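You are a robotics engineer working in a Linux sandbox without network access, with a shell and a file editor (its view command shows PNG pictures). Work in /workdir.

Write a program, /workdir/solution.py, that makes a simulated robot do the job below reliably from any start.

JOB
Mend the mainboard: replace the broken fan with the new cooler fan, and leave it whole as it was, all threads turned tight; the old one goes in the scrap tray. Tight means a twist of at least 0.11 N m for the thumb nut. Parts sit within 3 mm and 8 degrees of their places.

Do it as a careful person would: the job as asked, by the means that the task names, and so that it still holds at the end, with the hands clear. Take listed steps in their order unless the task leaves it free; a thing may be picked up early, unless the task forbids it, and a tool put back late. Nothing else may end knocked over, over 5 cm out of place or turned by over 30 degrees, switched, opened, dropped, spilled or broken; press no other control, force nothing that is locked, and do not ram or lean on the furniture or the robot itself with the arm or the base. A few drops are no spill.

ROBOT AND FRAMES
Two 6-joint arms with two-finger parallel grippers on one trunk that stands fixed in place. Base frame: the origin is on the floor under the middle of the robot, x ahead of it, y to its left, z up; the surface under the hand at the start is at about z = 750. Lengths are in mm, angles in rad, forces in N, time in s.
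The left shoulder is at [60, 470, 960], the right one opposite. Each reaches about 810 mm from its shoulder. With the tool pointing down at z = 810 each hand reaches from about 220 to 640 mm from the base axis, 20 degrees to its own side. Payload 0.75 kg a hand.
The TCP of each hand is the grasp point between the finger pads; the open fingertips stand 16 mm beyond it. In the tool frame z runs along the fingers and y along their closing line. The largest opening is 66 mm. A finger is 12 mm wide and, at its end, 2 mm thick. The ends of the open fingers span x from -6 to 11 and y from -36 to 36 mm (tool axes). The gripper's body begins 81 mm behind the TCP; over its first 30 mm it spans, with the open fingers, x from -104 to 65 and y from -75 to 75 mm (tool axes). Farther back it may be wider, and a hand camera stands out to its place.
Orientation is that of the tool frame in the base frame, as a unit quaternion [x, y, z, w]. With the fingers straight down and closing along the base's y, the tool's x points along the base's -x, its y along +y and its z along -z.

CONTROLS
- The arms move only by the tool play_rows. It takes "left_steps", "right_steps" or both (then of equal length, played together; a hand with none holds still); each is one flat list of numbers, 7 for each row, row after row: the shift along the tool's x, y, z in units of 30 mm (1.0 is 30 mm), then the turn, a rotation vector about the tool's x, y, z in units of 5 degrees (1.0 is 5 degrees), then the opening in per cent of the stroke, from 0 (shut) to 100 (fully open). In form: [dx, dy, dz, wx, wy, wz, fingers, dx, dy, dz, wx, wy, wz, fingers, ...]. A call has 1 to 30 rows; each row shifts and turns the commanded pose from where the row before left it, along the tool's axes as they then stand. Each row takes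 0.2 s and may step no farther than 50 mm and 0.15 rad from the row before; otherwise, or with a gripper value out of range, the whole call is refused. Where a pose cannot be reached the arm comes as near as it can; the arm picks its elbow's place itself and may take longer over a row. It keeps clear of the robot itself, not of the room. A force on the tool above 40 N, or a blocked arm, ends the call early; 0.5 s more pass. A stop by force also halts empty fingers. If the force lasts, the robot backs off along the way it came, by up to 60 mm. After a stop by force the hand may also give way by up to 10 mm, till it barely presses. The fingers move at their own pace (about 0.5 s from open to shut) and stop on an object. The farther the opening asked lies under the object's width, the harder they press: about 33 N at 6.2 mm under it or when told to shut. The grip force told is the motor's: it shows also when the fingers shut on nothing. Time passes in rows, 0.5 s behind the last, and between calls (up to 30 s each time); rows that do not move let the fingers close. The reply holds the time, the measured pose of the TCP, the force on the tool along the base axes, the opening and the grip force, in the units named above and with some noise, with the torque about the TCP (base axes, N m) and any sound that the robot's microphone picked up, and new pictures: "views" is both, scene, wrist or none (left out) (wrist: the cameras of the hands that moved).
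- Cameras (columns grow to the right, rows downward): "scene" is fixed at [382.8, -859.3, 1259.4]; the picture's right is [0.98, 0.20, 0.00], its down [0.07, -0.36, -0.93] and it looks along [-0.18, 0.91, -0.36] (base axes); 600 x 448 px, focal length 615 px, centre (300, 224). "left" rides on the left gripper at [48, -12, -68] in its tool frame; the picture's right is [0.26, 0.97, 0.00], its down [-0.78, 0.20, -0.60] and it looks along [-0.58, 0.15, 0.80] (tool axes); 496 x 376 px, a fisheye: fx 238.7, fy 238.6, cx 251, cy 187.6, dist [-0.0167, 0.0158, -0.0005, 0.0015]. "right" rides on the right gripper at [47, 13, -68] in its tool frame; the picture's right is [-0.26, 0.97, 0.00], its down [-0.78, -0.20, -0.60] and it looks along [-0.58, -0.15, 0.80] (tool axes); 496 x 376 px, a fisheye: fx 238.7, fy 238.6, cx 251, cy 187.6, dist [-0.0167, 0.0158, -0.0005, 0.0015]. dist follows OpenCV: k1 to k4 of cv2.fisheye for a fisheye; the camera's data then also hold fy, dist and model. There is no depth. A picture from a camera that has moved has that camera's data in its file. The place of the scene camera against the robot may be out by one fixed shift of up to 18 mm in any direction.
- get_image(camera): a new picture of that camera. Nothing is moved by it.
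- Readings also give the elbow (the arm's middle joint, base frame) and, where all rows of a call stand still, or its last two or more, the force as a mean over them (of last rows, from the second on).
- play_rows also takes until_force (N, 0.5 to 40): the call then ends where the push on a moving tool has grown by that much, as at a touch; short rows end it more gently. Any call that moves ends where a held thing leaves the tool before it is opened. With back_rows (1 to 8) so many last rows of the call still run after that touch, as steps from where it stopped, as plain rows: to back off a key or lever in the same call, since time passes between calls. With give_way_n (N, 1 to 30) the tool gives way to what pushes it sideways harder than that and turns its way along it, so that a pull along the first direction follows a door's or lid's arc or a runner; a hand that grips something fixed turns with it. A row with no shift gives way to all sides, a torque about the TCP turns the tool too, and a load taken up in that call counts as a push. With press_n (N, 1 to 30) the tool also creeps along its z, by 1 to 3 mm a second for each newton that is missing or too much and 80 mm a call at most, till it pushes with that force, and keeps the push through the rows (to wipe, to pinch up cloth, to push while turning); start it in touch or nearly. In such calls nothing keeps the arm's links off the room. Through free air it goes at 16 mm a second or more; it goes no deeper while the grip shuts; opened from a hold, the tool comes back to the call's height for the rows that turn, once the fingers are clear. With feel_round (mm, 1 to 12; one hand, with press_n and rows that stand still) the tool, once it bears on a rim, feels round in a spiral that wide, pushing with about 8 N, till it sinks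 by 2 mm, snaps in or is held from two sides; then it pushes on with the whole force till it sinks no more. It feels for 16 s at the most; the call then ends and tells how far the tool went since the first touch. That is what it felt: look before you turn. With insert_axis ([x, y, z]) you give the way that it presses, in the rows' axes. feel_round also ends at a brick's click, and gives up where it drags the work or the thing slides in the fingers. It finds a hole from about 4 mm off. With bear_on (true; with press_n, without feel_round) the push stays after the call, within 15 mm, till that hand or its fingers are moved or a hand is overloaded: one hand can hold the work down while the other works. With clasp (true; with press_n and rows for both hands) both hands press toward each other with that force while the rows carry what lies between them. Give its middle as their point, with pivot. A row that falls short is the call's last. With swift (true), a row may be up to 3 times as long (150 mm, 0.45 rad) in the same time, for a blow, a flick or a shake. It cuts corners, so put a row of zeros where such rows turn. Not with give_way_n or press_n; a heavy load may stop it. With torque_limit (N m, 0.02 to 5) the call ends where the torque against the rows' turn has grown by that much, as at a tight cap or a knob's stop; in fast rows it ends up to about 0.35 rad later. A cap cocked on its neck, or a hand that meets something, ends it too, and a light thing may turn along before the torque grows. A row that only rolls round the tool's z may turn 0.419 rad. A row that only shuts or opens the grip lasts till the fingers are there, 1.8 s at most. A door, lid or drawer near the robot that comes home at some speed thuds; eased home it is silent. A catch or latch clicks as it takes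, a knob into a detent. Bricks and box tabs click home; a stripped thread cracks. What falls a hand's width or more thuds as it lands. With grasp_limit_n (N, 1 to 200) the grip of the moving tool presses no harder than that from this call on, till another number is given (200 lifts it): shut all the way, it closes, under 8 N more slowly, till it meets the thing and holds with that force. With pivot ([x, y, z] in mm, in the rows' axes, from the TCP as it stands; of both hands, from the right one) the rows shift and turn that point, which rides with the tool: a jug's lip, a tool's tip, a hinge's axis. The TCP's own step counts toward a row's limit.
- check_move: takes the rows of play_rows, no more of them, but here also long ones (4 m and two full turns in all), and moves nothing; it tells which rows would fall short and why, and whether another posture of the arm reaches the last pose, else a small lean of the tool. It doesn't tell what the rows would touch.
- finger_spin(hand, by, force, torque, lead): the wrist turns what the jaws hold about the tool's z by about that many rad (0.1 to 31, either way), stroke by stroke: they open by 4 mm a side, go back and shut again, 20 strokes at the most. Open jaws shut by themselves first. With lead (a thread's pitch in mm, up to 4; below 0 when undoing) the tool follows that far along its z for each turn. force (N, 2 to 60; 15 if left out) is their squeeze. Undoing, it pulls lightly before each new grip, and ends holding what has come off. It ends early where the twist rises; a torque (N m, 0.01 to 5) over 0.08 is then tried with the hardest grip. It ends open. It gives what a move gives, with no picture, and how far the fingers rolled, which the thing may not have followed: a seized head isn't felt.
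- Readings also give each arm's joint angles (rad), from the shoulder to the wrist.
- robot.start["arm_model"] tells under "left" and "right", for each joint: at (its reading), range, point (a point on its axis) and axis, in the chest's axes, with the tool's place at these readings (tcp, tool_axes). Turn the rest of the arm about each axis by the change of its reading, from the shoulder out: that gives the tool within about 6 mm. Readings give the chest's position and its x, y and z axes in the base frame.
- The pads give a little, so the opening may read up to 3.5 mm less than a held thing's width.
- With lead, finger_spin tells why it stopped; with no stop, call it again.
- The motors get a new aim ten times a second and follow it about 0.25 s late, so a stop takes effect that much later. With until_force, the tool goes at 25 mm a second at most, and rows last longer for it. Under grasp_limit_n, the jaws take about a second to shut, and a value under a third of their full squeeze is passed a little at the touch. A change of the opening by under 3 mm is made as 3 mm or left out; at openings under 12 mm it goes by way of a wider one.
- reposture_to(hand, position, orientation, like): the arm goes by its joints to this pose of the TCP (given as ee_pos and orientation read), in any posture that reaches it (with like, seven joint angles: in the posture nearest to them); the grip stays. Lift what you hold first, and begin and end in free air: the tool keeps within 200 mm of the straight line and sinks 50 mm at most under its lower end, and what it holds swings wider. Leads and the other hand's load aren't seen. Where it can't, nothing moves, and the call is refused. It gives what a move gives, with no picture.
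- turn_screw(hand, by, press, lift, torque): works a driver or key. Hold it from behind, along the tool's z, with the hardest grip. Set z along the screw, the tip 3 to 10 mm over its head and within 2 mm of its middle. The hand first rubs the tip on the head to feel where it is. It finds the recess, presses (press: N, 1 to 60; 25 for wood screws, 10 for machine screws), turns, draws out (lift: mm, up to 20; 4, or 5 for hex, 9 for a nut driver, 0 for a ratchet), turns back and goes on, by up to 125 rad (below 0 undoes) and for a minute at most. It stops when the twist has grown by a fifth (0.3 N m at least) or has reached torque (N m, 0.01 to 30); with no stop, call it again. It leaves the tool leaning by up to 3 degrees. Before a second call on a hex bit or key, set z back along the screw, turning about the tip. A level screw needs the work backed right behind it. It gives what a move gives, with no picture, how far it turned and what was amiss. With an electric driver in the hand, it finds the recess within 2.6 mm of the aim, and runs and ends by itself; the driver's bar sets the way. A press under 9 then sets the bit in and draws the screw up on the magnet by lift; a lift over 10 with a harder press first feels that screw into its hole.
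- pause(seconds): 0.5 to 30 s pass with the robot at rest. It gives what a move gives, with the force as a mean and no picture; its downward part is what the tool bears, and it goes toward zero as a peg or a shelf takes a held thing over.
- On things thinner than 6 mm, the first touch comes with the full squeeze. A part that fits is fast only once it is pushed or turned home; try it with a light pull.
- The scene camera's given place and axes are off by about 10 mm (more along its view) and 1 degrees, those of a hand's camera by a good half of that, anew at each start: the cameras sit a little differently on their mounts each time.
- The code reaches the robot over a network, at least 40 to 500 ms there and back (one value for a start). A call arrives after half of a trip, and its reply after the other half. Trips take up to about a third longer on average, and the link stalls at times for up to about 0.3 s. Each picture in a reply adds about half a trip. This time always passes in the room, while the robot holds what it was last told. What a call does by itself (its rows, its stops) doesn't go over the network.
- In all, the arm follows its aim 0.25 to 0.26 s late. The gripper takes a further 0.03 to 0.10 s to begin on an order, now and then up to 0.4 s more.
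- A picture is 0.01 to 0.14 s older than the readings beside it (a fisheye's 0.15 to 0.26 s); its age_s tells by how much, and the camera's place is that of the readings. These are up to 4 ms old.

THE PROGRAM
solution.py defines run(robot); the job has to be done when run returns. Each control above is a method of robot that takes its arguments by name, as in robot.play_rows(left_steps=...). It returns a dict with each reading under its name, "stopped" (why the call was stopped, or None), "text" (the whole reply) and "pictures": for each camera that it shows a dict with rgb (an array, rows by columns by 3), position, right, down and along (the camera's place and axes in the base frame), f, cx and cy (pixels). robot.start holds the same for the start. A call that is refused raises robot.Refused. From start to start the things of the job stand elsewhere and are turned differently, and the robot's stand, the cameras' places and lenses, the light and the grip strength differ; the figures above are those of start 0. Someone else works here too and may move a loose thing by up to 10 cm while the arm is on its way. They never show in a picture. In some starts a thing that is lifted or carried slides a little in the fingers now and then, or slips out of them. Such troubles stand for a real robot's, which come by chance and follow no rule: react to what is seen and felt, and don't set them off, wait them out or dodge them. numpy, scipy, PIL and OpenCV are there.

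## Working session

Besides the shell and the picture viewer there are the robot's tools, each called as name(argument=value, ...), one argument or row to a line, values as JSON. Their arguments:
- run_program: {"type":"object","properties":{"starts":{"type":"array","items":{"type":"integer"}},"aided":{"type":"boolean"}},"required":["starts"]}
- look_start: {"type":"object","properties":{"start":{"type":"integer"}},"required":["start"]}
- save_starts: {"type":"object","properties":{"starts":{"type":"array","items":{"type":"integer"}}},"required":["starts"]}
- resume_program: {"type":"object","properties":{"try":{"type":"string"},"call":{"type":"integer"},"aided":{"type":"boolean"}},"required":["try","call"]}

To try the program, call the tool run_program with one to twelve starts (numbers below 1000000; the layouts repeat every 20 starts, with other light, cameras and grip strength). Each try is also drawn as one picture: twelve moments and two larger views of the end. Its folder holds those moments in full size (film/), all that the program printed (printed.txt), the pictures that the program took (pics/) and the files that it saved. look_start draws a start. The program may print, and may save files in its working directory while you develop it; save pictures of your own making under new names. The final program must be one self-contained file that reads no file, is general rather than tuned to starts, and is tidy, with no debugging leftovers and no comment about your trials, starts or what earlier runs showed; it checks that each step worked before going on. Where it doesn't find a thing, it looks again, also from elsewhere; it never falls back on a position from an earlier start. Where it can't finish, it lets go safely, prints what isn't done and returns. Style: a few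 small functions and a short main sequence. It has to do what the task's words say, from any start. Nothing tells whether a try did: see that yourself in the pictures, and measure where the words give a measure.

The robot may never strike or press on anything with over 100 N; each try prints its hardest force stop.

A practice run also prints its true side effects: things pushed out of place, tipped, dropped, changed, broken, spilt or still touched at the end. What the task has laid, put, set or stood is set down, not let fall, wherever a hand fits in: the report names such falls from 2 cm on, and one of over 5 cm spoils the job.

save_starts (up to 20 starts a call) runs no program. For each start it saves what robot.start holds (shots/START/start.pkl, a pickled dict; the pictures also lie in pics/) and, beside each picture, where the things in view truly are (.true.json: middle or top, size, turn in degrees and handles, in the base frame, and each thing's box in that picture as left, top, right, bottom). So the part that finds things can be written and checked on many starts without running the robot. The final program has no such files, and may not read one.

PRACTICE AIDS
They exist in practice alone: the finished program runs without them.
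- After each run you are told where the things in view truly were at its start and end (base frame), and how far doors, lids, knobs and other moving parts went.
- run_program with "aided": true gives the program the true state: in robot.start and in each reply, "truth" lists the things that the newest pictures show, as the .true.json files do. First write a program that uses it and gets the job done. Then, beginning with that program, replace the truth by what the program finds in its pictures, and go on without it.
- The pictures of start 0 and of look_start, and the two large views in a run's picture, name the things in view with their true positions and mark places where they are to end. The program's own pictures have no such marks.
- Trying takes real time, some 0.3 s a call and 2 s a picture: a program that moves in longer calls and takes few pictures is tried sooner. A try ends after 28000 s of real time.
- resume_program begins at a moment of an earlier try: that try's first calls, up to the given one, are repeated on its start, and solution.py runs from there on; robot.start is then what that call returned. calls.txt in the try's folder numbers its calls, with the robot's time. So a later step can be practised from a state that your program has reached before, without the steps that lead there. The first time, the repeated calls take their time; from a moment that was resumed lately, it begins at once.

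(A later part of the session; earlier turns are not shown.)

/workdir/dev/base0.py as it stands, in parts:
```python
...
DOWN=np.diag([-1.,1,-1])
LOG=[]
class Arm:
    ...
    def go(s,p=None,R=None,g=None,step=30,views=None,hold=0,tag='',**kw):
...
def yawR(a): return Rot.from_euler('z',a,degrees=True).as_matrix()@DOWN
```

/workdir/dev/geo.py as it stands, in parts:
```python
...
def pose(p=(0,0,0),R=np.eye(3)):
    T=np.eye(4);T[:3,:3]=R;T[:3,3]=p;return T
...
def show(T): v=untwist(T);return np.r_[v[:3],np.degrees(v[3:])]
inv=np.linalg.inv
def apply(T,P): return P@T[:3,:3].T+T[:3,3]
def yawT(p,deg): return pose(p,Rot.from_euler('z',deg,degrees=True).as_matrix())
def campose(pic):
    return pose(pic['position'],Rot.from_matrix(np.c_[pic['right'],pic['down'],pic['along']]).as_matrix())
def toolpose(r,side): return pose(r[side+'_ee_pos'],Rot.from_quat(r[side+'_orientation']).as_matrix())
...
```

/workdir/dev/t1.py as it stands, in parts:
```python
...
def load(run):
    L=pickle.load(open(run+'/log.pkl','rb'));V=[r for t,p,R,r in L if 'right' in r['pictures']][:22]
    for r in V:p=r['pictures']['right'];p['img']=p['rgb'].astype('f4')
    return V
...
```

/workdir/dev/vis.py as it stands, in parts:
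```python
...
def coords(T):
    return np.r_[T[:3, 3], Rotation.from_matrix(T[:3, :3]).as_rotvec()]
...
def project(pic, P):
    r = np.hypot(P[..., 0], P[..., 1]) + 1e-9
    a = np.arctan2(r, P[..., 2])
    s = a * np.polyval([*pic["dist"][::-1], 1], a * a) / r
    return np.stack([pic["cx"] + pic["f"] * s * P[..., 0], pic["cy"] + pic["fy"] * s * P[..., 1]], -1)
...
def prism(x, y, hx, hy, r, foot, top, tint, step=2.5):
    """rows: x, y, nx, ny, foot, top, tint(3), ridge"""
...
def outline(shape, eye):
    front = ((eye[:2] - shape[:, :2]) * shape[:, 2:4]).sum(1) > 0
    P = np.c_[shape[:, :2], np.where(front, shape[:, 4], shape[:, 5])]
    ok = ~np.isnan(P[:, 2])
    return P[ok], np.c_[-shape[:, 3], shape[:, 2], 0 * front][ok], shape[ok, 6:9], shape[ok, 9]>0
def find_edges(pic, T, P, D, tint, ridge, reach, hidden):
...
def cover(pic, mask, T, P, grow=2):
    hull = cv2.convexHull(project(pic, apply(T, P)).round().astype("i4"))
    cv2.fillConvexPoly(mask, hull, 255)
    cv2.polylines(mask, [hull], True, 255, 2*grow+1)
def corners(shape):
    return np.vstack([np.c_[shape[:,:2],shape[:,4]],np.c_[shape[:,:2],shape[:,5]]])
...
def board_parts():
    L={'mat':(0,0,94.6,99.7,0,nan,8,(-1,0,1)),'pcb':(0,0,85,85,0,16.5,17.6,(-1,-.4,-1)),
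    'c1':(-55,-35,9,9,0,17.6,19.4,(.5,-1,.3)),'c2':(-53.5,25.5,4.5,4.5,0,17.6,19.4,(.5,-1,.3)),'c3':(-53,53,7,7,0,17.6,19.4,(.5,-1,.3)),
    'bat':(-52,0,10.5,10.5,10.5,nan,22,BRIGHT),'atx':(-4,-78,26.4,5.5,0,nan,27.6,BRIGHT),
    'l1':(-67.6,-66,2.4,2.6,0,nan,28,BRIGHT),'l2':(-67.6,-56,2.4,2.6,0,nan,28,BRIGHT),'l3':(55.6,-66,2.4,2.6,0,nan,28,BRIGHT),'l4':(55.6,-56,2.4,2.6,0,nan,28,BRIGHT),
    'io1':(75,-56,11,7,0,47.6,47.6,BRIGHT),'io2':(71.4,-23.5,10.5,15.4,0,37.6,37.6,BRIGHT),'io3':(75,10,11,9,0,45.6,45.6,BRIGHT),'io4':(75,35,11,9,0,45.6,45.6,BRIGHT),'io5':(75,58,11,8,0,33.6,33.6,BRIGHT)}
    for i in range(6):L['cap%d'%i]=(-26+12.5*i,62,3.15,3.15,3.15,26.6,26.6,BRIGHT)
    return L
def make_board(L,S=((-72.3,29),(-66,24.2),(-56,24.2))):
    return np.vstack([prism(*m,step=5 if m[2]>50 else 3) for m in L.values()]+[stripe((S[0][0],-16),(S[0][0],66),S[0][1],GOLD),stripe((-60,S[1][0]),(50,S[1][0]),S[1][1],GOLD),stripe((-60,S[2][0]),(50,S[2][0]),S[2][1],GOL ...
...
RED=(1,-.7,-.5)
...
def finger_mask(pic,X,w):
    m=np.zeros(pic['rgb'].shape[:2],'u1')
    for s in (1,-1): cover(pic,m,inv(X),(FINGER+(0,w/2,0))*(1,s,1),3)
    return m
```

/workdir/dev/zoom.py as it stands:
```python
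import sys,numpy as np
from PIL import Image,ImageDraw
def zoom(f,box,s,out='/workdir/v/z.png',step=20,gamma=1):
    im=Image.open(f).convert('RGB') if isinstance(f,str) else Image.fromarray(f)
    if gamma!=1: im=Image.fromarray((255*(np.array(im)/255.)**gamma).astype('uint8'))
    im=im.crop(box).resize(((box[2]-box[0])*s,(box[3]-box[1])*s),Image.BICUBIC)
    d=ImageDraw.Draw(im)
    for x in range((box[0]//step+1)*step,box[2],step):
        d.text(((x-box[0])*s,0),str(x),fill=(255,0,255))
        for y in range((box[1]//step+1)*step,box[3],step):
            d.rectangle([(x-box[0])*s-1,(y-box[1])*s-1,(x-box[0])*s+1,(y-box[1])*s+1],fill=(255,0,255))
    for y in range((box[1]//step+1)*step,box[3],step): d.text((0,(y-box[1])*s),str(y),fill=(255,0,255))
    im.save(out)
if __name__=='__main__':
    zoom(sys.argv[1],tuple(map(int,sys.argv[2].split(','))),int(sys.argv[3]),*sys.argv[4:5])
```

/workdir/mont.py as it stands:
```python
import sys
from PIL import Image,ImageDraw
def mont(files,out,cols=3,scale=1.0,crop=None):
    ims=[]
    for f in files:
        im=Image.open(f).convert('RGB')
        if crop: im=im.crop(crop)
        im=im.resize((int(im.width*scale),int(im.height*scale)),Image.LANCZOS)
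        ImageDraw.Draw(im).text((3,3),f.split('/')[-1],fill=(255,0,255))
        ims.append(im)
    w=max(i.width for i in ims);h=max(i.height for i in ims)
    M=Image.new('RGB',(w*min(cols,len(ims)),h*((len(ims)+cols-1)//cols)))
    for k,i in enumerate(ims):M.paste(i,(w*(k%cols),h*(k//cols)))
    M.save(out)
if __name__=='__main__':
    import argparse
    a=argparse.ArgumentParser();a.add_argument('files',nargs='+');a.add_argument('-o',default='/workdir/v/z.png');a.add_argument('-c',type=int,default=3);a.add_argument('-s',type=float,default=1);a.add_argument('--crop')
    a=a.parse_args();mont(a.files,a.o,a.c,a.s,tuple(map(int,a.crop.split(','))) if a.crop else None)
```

View /workdir/v/y.png

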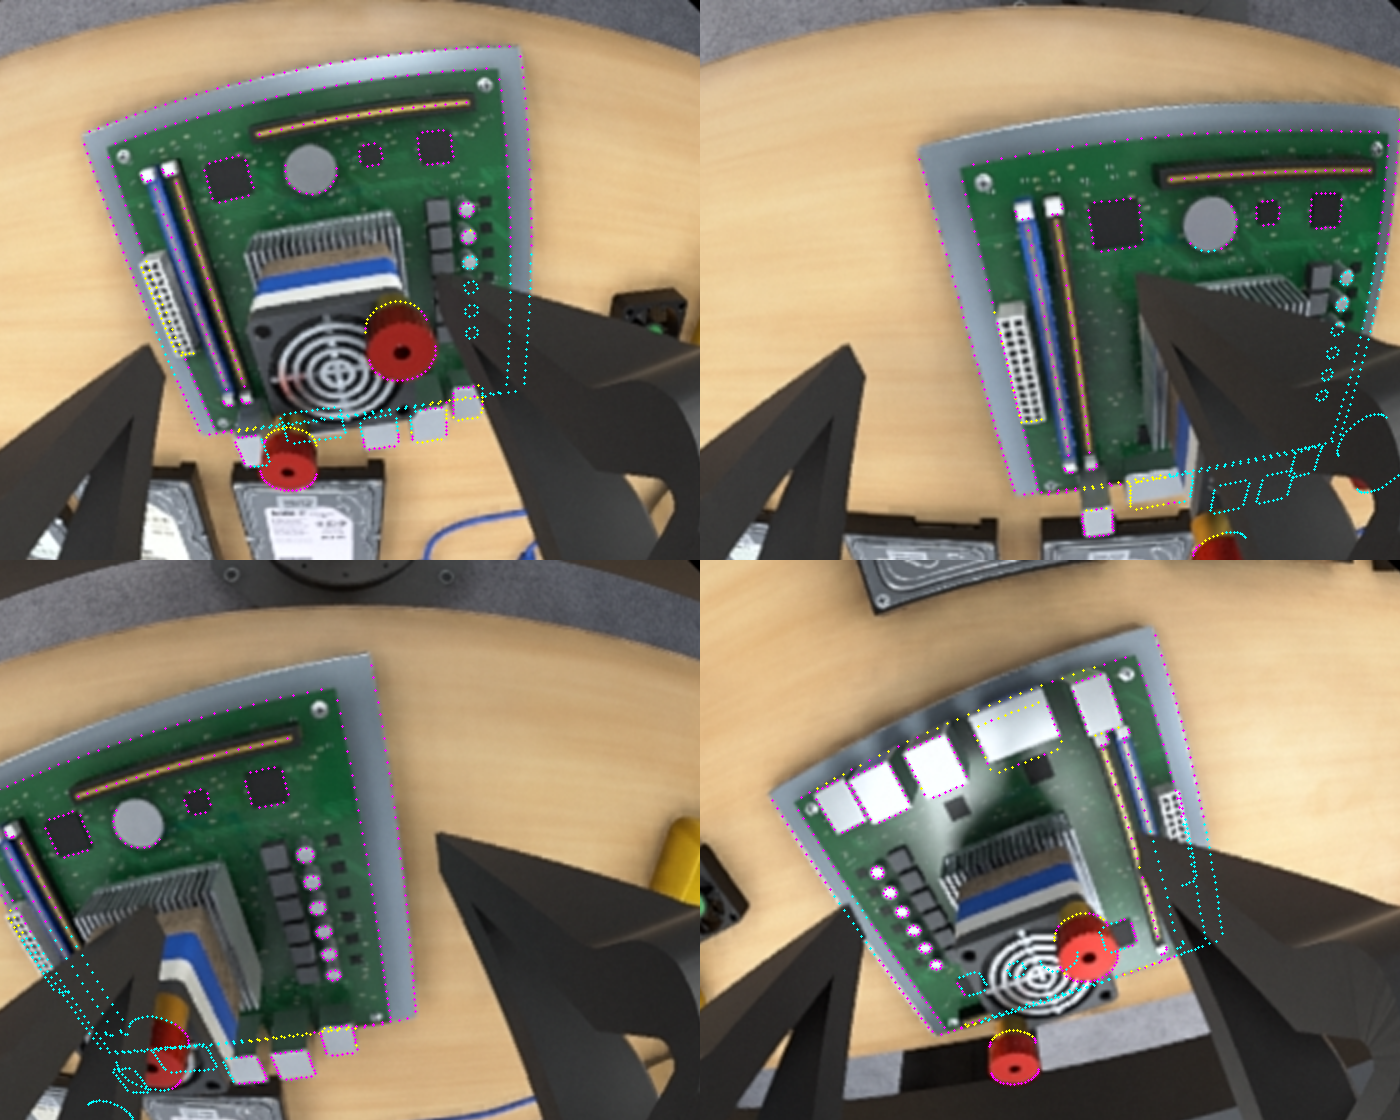

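```bash
cd /workdir/dev; cat > b4.py <<'EOF'
from t1 import *
L={k:list(v) for k,v in board_parts().items()}
L['io2'][0]=75;L['io2'][6]=L['io2'][5]=32;L['io2'][2]=11;L['atx'][6]=30
L['nutA']=[-20,20,9,9,9,nan,115.6,RED];L['nutB']=[20,-20,9,9,9,nan,115.6,RED]
DARK=(-1,0,0)
L['bA']=[-20,20,2.1,2.1,2.1,115.6,115.6,DARK];L['bB']=[20,-20,2.1,2.1,2.1,115.6,115.6,DARK]
S=[[-72.3,29],[-66,24.2],[-56,24.2]]
F=[]
for k,m in L.items():
    if k in('nutA','nutB','bA','bB'):F+=[(k,(2,3,4))];continue
    F+=[(k,(0,)),(k,(1,)),(k,(5,6))]+([(k,(2,3,4))] if m[4]>0 else [(k,(2,)),(k,(3,))])
    if k in('pcb','c1','c2','c3'):F+=[(k,(5,))]
F+=[(i,(j,)) for i in range(3) for j in range(2)]
def mod(x):
    D={k:list(m) for k,m in L.items()};s=[list(a) for a in S]
    for (k,js),v in zip(F,x):
        for j in js:(D if isinstance(k,str) else s)[k][j]+=v
    return D,s
Cs=pickle.load(open('t1.pkl','rb'));views=[]
for g,run in enumerate(('003_start8','003_start11')):
    for i,r in enumerate(load('../runs/'+run)):
        pic=r['pictures']['right'];views.append([pic,inv(Cs[run,i]),g,inv(toolpose(r,'right'))@campose(pic)])
nf=len(F);nv=len(views);ng=2
for rng in (4,3,2,2,1.5,1.5):
    sh=make_board(L,S);dsh=[(make_board(*mod(1e-4*e))-sh)/1e-4 for e in np.eye(nf)]
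    data=[]
    for pic,T,g,X in views:
        m=finger_mask(pic,X,66);m2=m.copy();cover(pic,m2,T,corners(prism(0,0,31,31,1,18,47.6,RED)));cover(pic,m2,T,corners(prism(0,0,25,25,3,47.6,93.6,RED)))
        for s in (1,-1):cover(pic,m2,T,corners(prism(-20*s,20*s,9,9,9,93,115.6,RED)))
        eye=inv(T)[:3,3];P,D,tint,ridge=outline(sh,eye)
        front=((eye[:2]-sh[:,:2])*sh[:,2:4]).sum(1)>0;keep=~np.isnan(np.where(front,sh[:,4],sh[:,5]))
        dP=np.array([np.c_[d[:,:2],np.where(front,d[:,4],d[:,5])][keep] for d in dsh])
        uv,n,_,ok=find_edges(pic,T,P,D,tint,ridge,rng,m2);ok=np.where(P[:,2]>100,find_edges(pic,T,P,D,tint,ridge,rng,m)[3],ok)
        data.append((P[ok],dP[:,ok],uv[ok],n[ok]))
    x=np.zeros(nf+6*nv+4*ng)
    for it in range(6):
        H=np.zeros((len(x),)*2);b=np.zeros(len(x));rr=[]
        for i,((p,T,g,X),(P,dP,uv,n)) in enumerate(zip(views,data)):
            idx=np.r_[np.arange(nf),nf+6*i+np.arange(6),nf+6*nv+4*g+np.arange(4)];y=x[idx]
            def f(Q,v,xi):
                q=dict(p);q['f']=p['f']+xi[0];q['fy']=p['fy']+xi[0];q['cx']=p['cx']+xi[1];q['cy']=p['cy']+xi[2];q['dist']=p['dist']+[xi[3]*.01,0,0,0]
                return ((project(q,apply(T@pose(v[:3],v[3:]*.01),Q))-uv)*n).sum(1)
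            Q=P+np.tensordot(y[:nf],dP,1);v=y[nf:nf+6];xi=y[nf+6:];r=f(Q,v,xi)
            G=np.stack([(f(Q+1e-3*e,v,xi)-r)/1e-3 for e in np.eye(3)],1)
            J=np.c_[np.einsum('kij,ij->ik',dP,G),np.stack([(f(Q,v+1e-3*e,xi)-r)/1e-3 for e in np.eye(6)]+[(f(Q,v,xi+1e-3*e)-r)/1e-3 for e in np.eye(4)],1)]
            w=1/(1+(r/(rng/4))**2)**2;H[np.ix_(idx,idx)]+=J.T@(w[:,None]*J);b[idx]+=J.T@(w*r);rr+=[r]
        pr=np.r_[np.full(nf,.05),np.full(6*nv,1e-4),np.full(4*ng,1e-3 if len(sys.argv)<2 else 1e6)]
        x-=np.linalg.solve(H+np.diag(pr),b+pr*x)
    L,S=mod(x[:nf])
    for i,v in enumerate(views):
        y=x[nf+6*i:][:6];v[1]=v[1]@pose(y[:3],y[3:]*.01);xi=x[nf+6*nv+4*v[2]:][:4];p=v[0]
        p['f']+=xi[0];p['fy']+=xi[0];p['cx']+=xi[1];p['cy']+=xi[2];p['dist']=p['dist']+[xi[3]*.01,0,0,0]
    print(x[nf+6*nv:],np.median(abs(np.hstack(rr))))
for k,m in L.items():print(k,np.array(m[:7]))
print(S)
for g,run in enumerate(('003_start8','003_start11')):
    p0=load('../runs/'+run)[0]['pictures']['right'];p=views[22*g][0];print([(p0[k],p[k]-p0[k]) for k in('f','cx','cy')],p0['dist']*100,(p['dist']-p0['dist'])*100)
pickle.dump((L,S,[v[1] for v in views]),open('b4.pkl','wb'))
EOF
time python3 b4.py; python3 -c "
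from geo import *
for s in range(0,20,3):
    d=pickle.load(open(f'../shots/{s}/start.pkl','rb'))
    for h in ('left','right'):
        p=d['pictures'][h];print(s,h,show(inv(toolpose(d,h))@campose(p)),p['f'],p['fy'],p['cx'],p['cy'],p['dist']*100)
"
```

```text
[ 1.01  0.93  1.11 -0.08  0.8   0.75  0.87 -0.14] 0.09992853097463394
[-0.08 -0.05 -0.06  0.02 -0.04 -0.03 -0.05  0.01] 0.09371866407960441
[-0.03 -0.1  -0.02  0.01  0.   -0.11 -0.03  0.01] 0.09020623699726028
[ 0.01 -0.01  0.01  0.    0.01 -0.01  0.01  0.  ] 0.0902096067653552
[-0.   -0.06 -0.02  0.01  0.04 -0.08 -0.03 -0.  ] 0.0869940307901918
[ 0.01 -0.02 -0.   -0.    0.01 -0.   -0.01 -0.  ] 0.08752992361396716
mat [ 0.18  0.02 94.78 99.73  0.     nan  8.14]
pcb [ 0.26 -0.   84.78 84.82  0.   16.72 17.34]
c1 [-54.73 -34.94   8.89   8.88   0.    17.59  19.05]
c2 [-53.27  25.42   4.36   4.42   0.    17.64  19.19]
c3 [-52.79  52.91   6.94   6.97   0.    17.64  19.04]
bat [-51.77  -0.03  10.61  10.61  10.61    nan  21.74]
atx [ -3.95 -77.92  26.1    5.04   0.      nan  30.89]
l1 [-67.18 -65.84   2.72   2.82   0.      nan  27.66]
l2 [-67.18 -55.95   2.76   2.8    0.      nan  27.61]
l3 [ 55.64 -65.82   2.68   2.81   0.      nan  27.84]
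l4 [ 55.58 -55.95   2.74   2.8    0.      nan  27.78]
io1 [ 74.87 -55.98  11.1    7.     0.    47.58  47.58]
io2 [ 74.88 -23.96  11.09  16.04   0.    30.56  30.56]
io3 [74.83  9.92 11.09  9.05  0.   45.66 45.66]
io4 [74.93 34.83 11.14  8.98  0.   45.45 45.45]
io5 [74.73 57.92 11.09  7.94  0.   33.61 33.61]
cap0 [-25.98  61.88   3.33   3.33   3.33  26.51  26.51]
cap1 [-13.47  61.91   3.34   3.34   3.34  26.44  26.44]
cap2 [-1.02 61.89  3.35  3.35  3.35 26.5  26.5 ]
cap3 [11.46 61.89  3.34  3.34  3.34 26.55 26.55]
cap4 [23.96 61.89  3.35  3.35  3.35 26.52 26.52]
cap5 [36.39 61.87  3.32  3.32  3.32 26.58 26.58]
nutA [-20.    20.     9.16   9.16   9.16    nan 115.6 ]
nutB [ 20.  -20.    9.1   9.1   9.1   nan 115.6]
bA [-20.    20.     2.07   2.07   2.07 115.6  115.6 ]
bB [ 20.   -20.     2.04   2.04   2.04 115.6  115.6 ]
[[np.float64(-71.98496487222673), np.float64(28.64198075467995)], [np.float64(-65.89146608888142), np.float64(23.6825656343177)], [np.float64(-55.93268307289066), np.float64(23.837638966738744)]]
[(238.7, np.float64(0.9082947730577757)), (251.0, np.float64(0.6797966763457737)), (187.6, np.float64(1.019997646553719))] [-1.67  1.58 -0.05  0.15] [-0.05  0.    0.    0.  ]
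[(238.7, np.float64(0.8147857269033238)), (251.0, np.float64(0.5228865214830023)), (187.6, np.float64(0.7579132838489784))] [-1.67  1.58 -0.05  0.15] [-0.12  0.    0.    0.  ]
0 left [ 48.12 -12.62 -66.83 -31.28 -23.89  72.39] 238.7 238.6 251.0 187.6 [-1.67  1.58 -0.05  0.15]
0 right [ 46.98  12.97 -68.18 -25.72 -33.26 100.66] 238.7 238.6 251.0 187.6 [-1.67  1.58 -0.05  0.15]
3 left [ 47.   -12.54 -67.11 -31.14 -23.93  72.46] 238.7 238.6 251.0 187.6 [-1.67  1.58 -0.05  0.15]
3 right [ 49.38  12.76 -66.94 -25.63 -33.4  100.82] 238.7 238.6 251.0 187.6 [-1.67  1.58 -0.05  0.15]
6 left [ 47.36 -12.81 -67.13 -31.09 -23.84  72.4 ] 238.7 238.6 251.0 187.6 [-1.67  1.58 -0.05  0.15]
6 right [ 47.83  12.61 -67.85 -25.66 -33.26 100.85] 238.7 238.6 251.0 187.6 [-1.67  1.58 -0.05  0.15]
9 left [ 47.73 -12.22 -66.82 -31.1  -24.    72.31] 238.7 238.6 251.0 187.6 [-1.67  1.58 -0.05  0.15]
9 right [ 46.72  12.28 -68.1  -25.62 -33.4  100.76] 238.7 238.6 251.0 187.6 [-1.67  1.58 -0.05  0.15]
12 left [ 47.16 -12.94 -67.31 -31.12 -23.82  72.44] 238.7 238.6 251.0 187.6 [-1.67  1.58 -0.05  0.15]
12 right [ 47.61  12.96 -68.02 -25.54 -33.26 100.75] 238.7 238.6 251.0 187.6 [-1.67  1.58 -0.05  0.15]
15 left [ 47.36 -11.72 -66.62 -31.12 -23.96  72.53] 238.7 238.6 251.0 187.6 [-1.67  1.58 -0.05  0.15]
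15 right [ 46.86  11.95 -67.83 -25.64 -33.29 100.92] 238.7 238.6 251.0 187.6 [-1.67  1.58 -0.05  0.15]
18 left [ 47.06 -12.34 -67.1  -31.13 -23.94  72.6 ] 238.7 238.6 251.0 187.6 [-1.67  1.58 -0.05  0.15]
18 right [ 47.85  12.36 -67.55 -25.65 -33.33 100.84] 238.7 238.6 251.0 187.6 [-1.67  1.58 -0.05  0.15]
real	0m12.059s
user	0m16.990s
sys	0m0.354s
```

```bash
cd /workdir/dev; cat > k1.py <<'EOF'
from t1 import *
from scipy.optimize import least_squares
L,S,Ts=pickle.load(open('b4.pkl','rb'))
JI=[0,1,3,4,5,6]
def chain(m,q):
    T=pose((0,0,960));out=[]
    for j,a in zip(JI,q):
        ax=np.array(m['axis'][j]);ax/=np.linalg.norm(ax);p=np.array(m['point'][j])
        out.append((apply(T,p),T[:3,:3]@ax))
        T=T@pose(p)@pose(turn=ax*(a-m['at'][j]))@pose(-p)
    E=np.eye(4);E[:3,3]=m['tcp'];E[:3,:3]=Rotation.from_matrix(np.array(m['tool_axes']).T).as_matrix()
    return T@E,out
if __name__=='__main__':
  for g,(run,s,B0) in enumerate((('003_start8',8,yawT([322,-256,750],-17)),('003_start11',11,yawT([328,-119,750],9)))):
    m=pickle.load(open(f'../shots/{s}/start.pkl','rb'))['arm_model']['right'];V=load('../runs/'+run)
    q=np.array([r['right_joint angles'] for r in V])[:,JI];Tr=[toolpose(r,'right') for r in V]
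    X0=inv(Tr[0])@campose(V[0]['pictures']['right'])
    print('fk err',np.abs([coords(inv(chain(m,a)[0])@t)*[1,1,1,57,57,57] for a,t in zip(q,Tr)]).max(0))
    tau=[]
    for a,t in zip(q,Tr):
        T,ax=chain(m,a);coms=[(.8,(ax[1][0]+ax[2][0])/2,1),(.8,(ax[2][0]+ax[4][0])/2,2),(.9,apply(T,(-10,0,-110)),5)]
        tau.append([sum(np.cross(c-p,[0,0,-9.81*w])@d/1000 for w,c,k in coms if k>=j) for j,(p,d) in enumerate(ax)])
    tau=np.array(tau)
    def res(x,sag):
        r=[]
        for a,t,ta,Tb in zip(q,Tr,tau,Ts[22*g:]):
            P=chain(m,a+x[:6]+sag*x[15:21]*ta)[0]@inv(chain(m,a)[0])@t
            Q=B0@pose((*x[12:14],0),(0,0,x[14]))@inv(Tb)@inv(pose(x[6:9],x[9:12])@X0)
            r.append(np.r_[Q[:3,3]-P[:3,3],coords(Q@inv(P))[3:]*100])
        return np.array(r)
    for sag in (0,1):
        sol=least_squares(lambda x:np.r_[res(x,sag).ravel(),x[12:14]/.3*.3,x[14]/.005*.3,x[9:12]/.01*.3,x[15:]/.1*.3],np.zeros(21),loss='soft_l1',f_scale=.5);x=sol.x
        print(run,'offs',np.degrees(x[:6]),'X',x[6:9],np.degrees(x[9:12]),'B',x[12:14],np.degrees(x[14]),'sag deg/Nm',np.degrees(x[15:]));r=res(x,sag)*[1,1,1,.57,.57,.57];print(' rms',r.std(0))
    print(np.c_[r,tau[:,1:]])
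    pickle.dump(pose(x[6:9],x[9:12])@X0,open(f'X{s}.pkl','wb'))
EOF
python3 k1.py
```

```text
fk err [0.57 0.51 0.48 0.14 0.13 0.18]
003_start8 offs [ 3.24  0.45 -0.14 -8.15 -0.24  1.93] X [ 2.77  1.98 -1.95] [ 0.03 -0.73 -0.01] B [-0.25 -1.56] 0.8680401417244975 sag deg/Nm [0. 0. 0. 0. 0. 0.]
 rms [0.31 0.49 0.44 0.16 0.11 0.06]
003_start8 offs [ 3.24  0.31  0.13 -8.14 -0.17  1.93] X [ 2.74  1.99 -1.57] [ 0.03 -0.73 -0.01] B [-0.26 -1.66] 0.8473223363145161 sag deg/Nm [-0.    0.02 -0.09 -0.01  0.37 -0.11]
 rms [0.34 0.44 0.45 0.16 0.11 0.06]
[[-1.06  1.34 -0.23  0.07 -0.06  0.14  4.66  3.78  0.07  0.04 -0.  ]
 [-0.32  0.53  0.18  0.08 -0.05  0.07  4.86  3.52  0.07  0.05  0.  ]
 [-0.19 -0.26 -0.18 -0.   -0.02  0.03  4.61  3.28  0.07  0.04 -0.  ]
 [ 0.03 -0.13 -0.84 -0.14 -0.07 -0.03  4.29  3.22  0.07  0.02 -0.  ]
 [ 0.07 -0.13  0.15 -0.09  0.1  -0.02  5.96  3.42  0.07  0.04 -0.  ]
 [ 0.    0.6   0.46  0.07 -0.02  0.03  4.11  3.25  0.06  0.05 -0.  ]
 [ 0.46 -0.37 -0.21 -0.03 -0.16 -0.04  3.44  2.83  0.06  0.04 -0.  ]
 [-0.08  0.05 -0.64  0.02 -0.21 -0.04  3.18  3.19  0.06  0.04 -0.  ]
 [ 0.15 -0.27 -0.81 -0.28  0.07 -0.    5.67  3.38  0.07  0.03 -0.  ]
 [ 0.72 -0.73 -0.48 -0.29 -0.   -0.02  5.84  3.15  0.07  0.03  0.  ]
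 [ 0.19 -0.06 -0.62 -0.15 -0.04  0.03  5.67  3.44  0.08  0.01 -0.  ]
 [ 0.27  0.75  0.82  0.2  -0.25 -0.11  5.77  3.22 -0.16 -0.19 -0.  ]
 [ 0.04 -0.08  0.27 -0.13 -0.12 -0.06  5.05  3.39 -0.04  0.06  0.  ]
 [-0.15 -0.03  0.1  -0.21  0.17 -0.07  6.14  3.16  0.1  -0.23 -0.  ]
 [ 0.11 -0.    0.45  0.05 -0.22 -0.1   4.16  2.98 -0.04  0.06  0.  ]
 [-0.21  0.29  0.12  0.03 -0.18 -0.02  3.88  3.38 -0.05  0.05  0.  ]
 [ 0.27  0.1   0.13 -0.22 -0.23 -0.02  4.86  3.3  -0.07 -0.04  0.  ]
 [ 0.12  0.44  0.71 -0.06 -0.15  0.07  5.6   3.31 -0.06 -0.05  0.  ]
 [-0.27 -0.55 -0.33 -0.53  0.04 -0.06  4.61  3.18  0.21 -0.05  0.  ]
 [ 0.23  0.03  0.18 -0.08  0.02  0.02  5.09  3.39 -0.    0.07 -0.  ]
 [-0.21  0.03  0.04  0.12 -0.2  -0.02  4.96  3.29  0.08 -0.04 -0.  ]
 [-0.03 -0.05  0.07  0.01 -0.08  0.01  5.03  3.36  0.07  0.04 -0.  ]]
fk err [0.75 0.63 0.55 0.13 0.15 0.14]
003_start11 offs [ 0.01 -0.05  0.16 -1.58  1.37 -2.23] X [ 7.88  4.22 -6.91] [-0.54 -0.23 -0.01] B [-3.69 -2.09] 0.0588008180532267 sag deg/Nm [0. 0. 0. 0. 0. 0.]
 rms [0.18 0.17 0.25 0.06 0.06 0.06]
003_start11 offs [-0.1   0.86 -0.1  -1.55  1.4  -2.28] X [ 7.97  4.24 -7.95] [-0.55 -0.22 -0.02] B [-1.75 -1.18] 0.007010430964300536 sag deg/Nm [ 0.   -0.07 -0.06 -0.98  0.14 -0.17]
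 rms [0.25 0.21 0.18 0.12 0.1  0.06]
[[-0.01  0.28  0.08  0.05  0.03 -0.04  6.75  3.87  0.06  0.06  0.  ]
 [-0.02  0.09 -0.   -0.08 -0.04 -0.08  6.91  3.72  0.06  0.07  0.  ]
 [ 0.01 -0.4  -0.05  0.09  0.03  0.01  6.54  3.48  0.06  0.05 -0.  ]
 [ 0.   -0.38  0.22  0.13 -0.01  0.05  6.03  3.41  0.06  0.05 -0.  ]
 [ 0.11  0.21  0.1  -0.1   0.18  0.02  7.81  3.7   0.06  0.06  0.  ]
 [-0.4   0.43 -0.03  0.01  0.01 -0.06  6.33  3.45  0.05  0.06 -0.  ]
 [ 0.23 -0.03  0.21  0.18 -0.13  0.07  5.46  3.06  0.05  0.06 -0.  ]
 [-0.03 -0.12 -0.26  0.14 -0.07 -0.04  5.27  3.31  0.05  0.05 -0.  ]
 [ 0.33 -0.21  0.19 -0.05  0.1   0.03  7.24  3.61  0.07  0.05  0.  ]
 [ 0.36 -0.09  0.4  -0.14  0.1  -0.05  7.38  3.47  0.07  0.06  0.  ]
 [ 0.35 -0.05 -0.11 -0.12  0.11 -0.05  7.27  3.64  0.07  0.03 -0.  ]
 [-0.23  0.21 -0.13 -0.3  -0.14  0.05  7.93  3.5  -0.15 -0.2   0.  ]
 [ 0.18 -0.03 -0.03 -0.07 -0.06 -0.05  7.03  3.59 -0.06  0.05  0.  ]
 [ 0.29  0.08  0.24 -0.01  0.14 -0.02  7.89  3.48  0.15 -0.2   0.  ]
 [-0.19  0.19 -0.21  0.05 -0.11  0.07  6.28  3.26 -0.06  0.04  0.  ]
 [-0.56 -0.03 -0.13  0.02  0.03  0.02  6.12  3.51 -0.06  0.04  0.  ]
 [ 0.12 -0.19  0.21 -0.12 -0.03  0.02  6.82  3.52 -0.07 -0.05 -0.  ]
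 [ 0.15  0.25 -0.22 -0.23  0.09  0.    7.7   3.59 -0.06 -0.06 -0.  ]
 [ 0.15  0.05 -0.16  0.12  0.26  0.13  6.28  3.44  0.2   0.03  0.  ]
 [-0.06 -0.06  0.08 -0.04  0.    0.09  7.02  3.65 -0.02  0.08  0.  ]
 [-0.41  0.14  0.04  0.05  0.   -0.06  6.93  3.56  0.08 -0.01 -0.  ]
 [-0.1   0.27 -0.25 -0.   -0.04  0.    7.    3.63  0.06  0.06 -0.  ]]
```

```bash
cd /workdir
cat dev/base0.py | sed 's/^        print(tag.*$//' > solution.py; cat >> solution.py <<'EOF'
JI=[0,1,3,4,5,6]
def pose(p=(0, 0, 0), turn=(0, 0, 0)):
    T = np.eye(4)
    T[:3, :3], T[:3, 3] = Rot.from_rotvec(turn).as_matrix(), p
    return T
def fk(m,q):
    T=pose((0,0,960))
    for j,a in zip(JI,q):
        ax=np.array(m['axis'][j]);ax/=np.linalg.norm(ax);p=np.array(m['point'][j])
        T=T@pose(p)@pose(turn=ax*(a-m['at'][j]))@pose(-p)
    E=np.eye(4);E[:3,3]=m['tcp'];E[:3,:3]=Rot.from_matrix(np.array(m['tool_axes']).T).as_matrix()
    return T@E
def run(robot):
    T={t['name']:t for t in robot.start['truth']}
    c=np.array(T['mainboard']['centre']);yaw=T['mainboard']['yaw']+90
    A=Arm(robot,'right');L=Arm(robot,'left')
    L.go([330,300,1000],DOWN)
    Rb=Rot.from_euler('z',yaw,degrees=True).as_matrix()
    A.go([c[0],c[1],1000],yawR(yaw))
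    for (x,y,z,a,lean) in [(0,0,930,0,0),(-40,0,910,0,0),(0,0,920,0,25),(0,0,920,90,0),(0,-50,920,90,20),(0,0,920,170,0),(0,0,920,60,0),(-10,0,920,0,0)]:
        p=np.array([c[0],c[1],z])+Rb@[x,y,0]
        A.go(p,yawR(yaw+a)@Rot.from_euler('y',lean,degrees=True).as_matrix(),hold=3,views='wrist',tag='v')
    m=robot.start['arm_model']['right'];q0=np.array(A.r['right_joint angles'])[JI]
    T0=np.eye(4);T0[:3,:3]=A.cR;T0[:3,3]=A.cp;K=np.linalg.inv(fk(m,q0))@T0
    seq=[0,0,0,0,10,20,30,32,34,36,38,40,40,40,30,25,20,18,16,14,12,10,0,-10,-10,-10,-10,0,5,10,12,14,16,18,20,20,20]
    for s in seq:
        T=fk(m,q0+s*.001*np.array([1,-1,1,1,-1,1]))@K
        A.go(T[:3,3],T[:3,:3],tag=('q',s))
    A.go([c[0]+30,c[1]-200,900],DOWN)
    for g in (100,76,27): A.go(g=g,hold=4,views='wrist',tag='g')
    pickle.dump(LOG,open('log.pkl','wb'))
EOF
```

```text
(no output)
```

run_program(
  starts=[0,21,25,34],
  aided=true,
)

```text
start 0: the program ran to its end; ended at 64 s after 51 calls; force stops 0; side effects: none; picture: runs/004_start0/film.png
truly, at the start (base frame, mm): mainboard middle [288.0, -144.0, 805.0], turned -90.0 degrees; cooler fan middle [345.0, 142.0, 757.0], turned -86.0 degrees; air duct middle [288.0, -144.0, 820.0], turned -90.0 degrees; dust filter middle [288.0, -144.0, 831.0], turned -90.0 degrees; fan grille middle [288.0, -144.0, 840.0], turned -90.0 degrees; brass spacer middle [268.0, -124.0, 849.0], turned -90.0 degrees; brass spacer middle [308.0, -164.0, 849.0], turned -90.0 degrees; thumb nut middle [268.0, -124.0, 860.0], turned -90.0 degrees; thumb nut middle [308.0, -164.0, 860.0], turned -90.0 degrees; broken fan middle [288.0, -144.0, 805.0], turned -90.0 degrees; scrap top [265.0, 242.0, 754.0], turned 133.0 degrees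; hard drive middle [492.0, -35.0, 760.0], turned -88.0 degrees; cross screwdriver middle [435.0, -455.0, 765.0], turned -86.0 degrees; usb stick middle [500.0, -470.0, 754.0], turned -80.0 degrees; dock erase button middle [559.0, -475.0, 777.0], slid to -0.0 (shut 0.0, open 2.0); patch lead middle [502.0, 159.0, 753.0]
truly, at the end (base frame, mm): mainboard middle [288.0, -144.0, 805.0], turned -90.0 degrees; cooler fan middle [345.0, 142.0, 757.0], turned -86.0 degrees; air duct middle [288.0, -144.0, 820.0], turned -90.0 degrees; dust filter middle [288.0, -144.0, 831.0], turned -90.0 degrees; fan grille middle [288.0, -144.0, 840.0], turned -90.0 degrees; brass spacer middle [268.0, -124.0, 849.0], turned -90.0 degrees; brass spacer middle [308.0, -164.0, 849.0], turned -90.0 degrees; thumb nut middle [268.0, -124.0, 860.0], turned -90.0 degrees; thumb nut middle [308.0, -164.0, 860.0], turned -90.0 degrees; broken fan middle [288.0, -144.0, 805.0], turned -90.0 degrees; scrap top [265.0, 242.0, 754.0], turned 133.0 degrees; cross screwdriver middle [435.0, -455.0, 765.0], turned -86.0 degrees; hard drive middle [492.0, -295.0, 760.0], turned -89.0 degrees; scrap tray middle [265.0, 242.0, 765.0], turned 133.0 degrees; usb stick middle [500.0, -470.0, 754.0], turned -80.0 degrees; dock clone button middle [559.0, -385.0, 777.0], slid to -0.0 (shut 0.0, open 2.0)
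truly, parts that move: dock erase button slides from 0 (shut) to 2 (open) mm: -0 at the start, -0 to -0 on the way, -0 at the end; dock clone button slides from 0 (shut) to 2 (open) mm: -0 at the start, -0 to -0 on the way, -0 at the end

start 21: the program ran to its end; ended at 71 s after 51 calls; force stops 0; side effects: none; picture: runs/004_start21/film.png
truly, at the start (base frame, mm): mainboard middle [326.0, -135.0, 805.0], turned -95.0 degrees; cooler fan middle [387.0, 30.0, 757.0], turned -86.0 degrees; air duct middle [326.0, -135.0, 820.0], turned -95.0 degrees; dust filter middle [326.0, -135.0, 831.0], turned -95.0 degrees; fan grille middle [326.0, -135.0, 840.0], turned -95.0 degrees; brass spacer middle [308.0, -113.0, 849.0], turned -95.0 degrees; brass spacer middle [344.0, -157.0, 849.0], turned -95.0 degrees; thumb nut middle [308.0, -113.0, 860.0], turned -95.0 degrees; thumb nut middle [344.0, -157.0, 860.0], turned -95.0 degrees; broken fan middle [326.0, -135.0, 805.0], turned -95.0 degrees; scrap top [340.0, 185.0, 754.0], turned -92.0 degrees; scrap tray middle [340.0, 185.0, 765.0], turned -92.0 degrees; patch lead middle [553.0, 59.0, 753.0]; hard drive middle [542.0, -135.0, 760.0], turned -89.0 degrees; hard drive middle [542.0, -395.0, 760.0], turned -89.0 degrees; hard drive middle [543.0, -266.0, 760.0], turned -91.0 degrees
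truly, at the end (base frame, mm): mainboard middle [326.0, -135.0, 805.0], turned -95.0 degrees; cooler fan middle [387.0, 30.0, 757.0], turned -86.0 degrees; air duct middle [326.0, -135.0, 820.0], turned -95.0 degrees; dust filter middle [326.0, -135.0, 831.0], turned -95.0 degrees; fan grille middle [326.0, -135.0, 840.0], turned -95.0 degrees; brass spacer middle [308.0, -113.0, 849.0], turned -95.0 degrees; brass spacer middle [344.0, -157.0, 849.0], turned -95.0 degrees; thumb nut middle [308.0, -113.0, 860.0], turned -95.0 degrees; thumb nut middle [344.0, -157.0, 860.0], turned -95.0 degrees; broken fan middle [326.0, -135.0, 805.0], turned -95.0 degrees; scrap top [340.0, 185.0, 754.0], turned -92.0 degrees; hard drive middle [542.0, -395.0, 760.0], turned -89.0 degrees; hard drive middle [543.0, -266.0, 760.0], turned -91.0 degrees; scrap tray middle [340.0, 185.0, 765.0], turned -92.0 degrees; cross screwdriver middle [485.0, -555.0, 765.0], turned -86.0 degrees; hard drive middle [542.0, -135.0, 760.0], turned -89.0 degrees

start 25: the program ran to its end; ended at 73 s after 51 calls; force stops 0; side effects: none; picture: runs/004_start25/film.png
truly, at the start (base frame, mm): mainboard middle [396.0, -343.0, 805.0], turned -96.0 degrees; cooler fan middle [406.0, -118.0, 757.0], turned -76.0 degrees; air duct middle [396.0, -343.0, 820.0], turned -96.0 degrees; dust filter middle [396.0, -343.0, 831.0], turned -96.0 degrees; fan grille middle [396.0, -343.0, 840.0], turned -96.0 degrees; brass spacer middle [378.0, -321.0, 849.0], turned -96.0 degrees; brass spacer middle [413.0, -365.0, 849.0], turned -96.0 degrees; thumb nut middle [378.0, -321.0, 860.0], turned -96.0 degrees; thumb nut middle [413.0, -365.0, 860.0], turned -96.0 degrees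; broken fan middle [396.0, -343.0, 805.0], turned -96.0 degrees; scrap top [413.0, 64.0, 754.0], turned 71.0 degrees; scrap tray middle [413.0, 64.0, 765.0], turned 71.0 degrees; case screw middle [572.0, 123.0, 768.0], turned 10.0 degrees; patch lead middle [602.0, -41.0, 753.0]; hard drive middle [593.0, -366.0, 760.0], turned -91.0 degrees; steel parts dish middle [590.0, 135.0, 771.0], turned -90.0 degrees
truly, at the end (base frame, mm): mainboard middle [396.0, -343.0, 805.0], turned -96.0 degrees; cooler fan middle [406.0, -118.0, 757.0], turned -76.0 degrees; air duct middle [396.0, -343.0, 820.0], turned -96.0 degrees; dust filter middle [396.0, -343.0, 831.0], turned -96.0 degrees; fan grille middle [396.0, -343.0, 840.0], turned -96.0 degrees; brass spacer middle [378.0, -321.0, 849.0], turned -96.0 degrees; brass spacer middle [413.0, -365.0, 849.0], turned -96.0 degrees; thumb nut middle [378.0, -321.0, 860.0], turned -96.0 degrees; thumb nut middle [413.0, -365.0, 860.0], turned -96.0 degrees; broken fan middle [396.0, -343.0, 805.0], turned -96.0 degrees; scrap top [413.0, 64.0, 754.0], turned 71.0 degrees; cross screwdriver middle [535.0, -655.0, 765.0], turned -86.0 degrees; hard drive middle [592.0, -495.0, 760.0], turned -89.0 degrees; usb stick middle [600.0, -670.0, 754.0], turned -80.0 degrees; dock clone button middle [659.0, -585.0, 777.0], slid to -0.0 (shut 0.0, open 2.0); dock test button middle [659.0, -630.0, 777.0], slid to -0.0 (shut 0.0, open 2.0)
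truly, parts that move: dock clone button slides from 0 (shut) to 2 (open) mm: -0 at the start, -0 to -0 on the way, -0 at the end; dock test button slides from 0 (shut) to 2 (open) mm: -0 at the start, -0 to -0 on the way, -0 at the end

start 34: the program ran to its end; ended at 82 s after 51 calls; force stops 0; side effects: none; picture: runs/004_start34/film.png
truly, at the start (base frame, mm): mainboard middle [331.0, -149.0, 805.0], turned -103.0 degrees; cooler fan middle [370.0, 155.0, 757.0], turned -82.0 degrees; air duct middle [331.0, -149.0, 820.0], turned -103.0 degrees; dust filter middle [331.0, -149.0, 831.0], turned -103.0 degrees; fan grille middle [331.0, -149.0, 840.0], turned -103.0 degrees; brass spacer middle [316.0, -125.0, 849.0], turned -103.0 degrees; brass spacer middle [346.0, -173.0, 849.0], turned -103.0 degrees; thumb nut middle [316.0, -125.0, 860.0], turned -103.0 degrees; thumb nut middle [346.0, -173.0, 860.0], turned -103.0 degrees; broken fan middle [331.0, -149.0, 805.0], turned -103.0 degrees; scrap top [345.0, 249.0, 754.0], turned -172.0 degrees; scrap tray middle [345.0, 249.0, 765.0], turned -172.0 degrees; hard drive middle [542.0, -35.0, 760.0], turned -89.0 degrees; patch lead middle [553.0, 159.0, 753.0]; right patch plug middle [618.0, 60.0, 757.0], turned -90.0 degrees; hard drive middle [542.0, -295.0, 760.0], turned -89.0 degrees
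truly, at the end (base frame, mm): mainboard middle [331.0, -149.0, 805.0], turned -103.0 degrees; cooler fan middle [370.0, 155.0, 757.0], turned -82.0 degrees; air duct middle [331.0, -149.0, 820.0], turned -103.0 degrees; dust filter middle [331.0, -149.0, 831.0], turned -103.0 degrees; fan grille middle [331.0, -149.0, 840.0], turned -103.0 degrees; brass spacer middle [316.0, -125.0, 849.0], turned -103.0 degrees; brass spacer middle [346.0, -173.0, 849.0], turned -103.0 degrees; thumb nut middle [316.0, -125.0, 860.0], turned -103.0 degrees; thumb nut middle [346.0, -173.0, 860.0], turned -103.0 degrees; broken fan middle [331.0, -149.0, 805.0], turned -103.0 degrees; scrap top [345.0, 249.0, 754.0], turned -172.0 degrees; cross screwdriver middle [485.0, -455.0, 765.0], turned -86.0 degrees; hard drive middle [542.0, -295.0, 760.0], turned -89.0 degrees; scrap tray middle [345.0, 249.0, 765.0], turned -172.0 degrees; usb stick middle [550.0, -470.0, 754.0], turned -80.0 degrees; dock clone button middle [609.0, -385.0, 777.0], slid to -0.0 (shut 0.0, open 2.0)
truly, parts that move: dock clone button slides from 0 (shut) to 2 (open) mm: -0 at the start, -0 to -0 on the way, -0 at the end
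```

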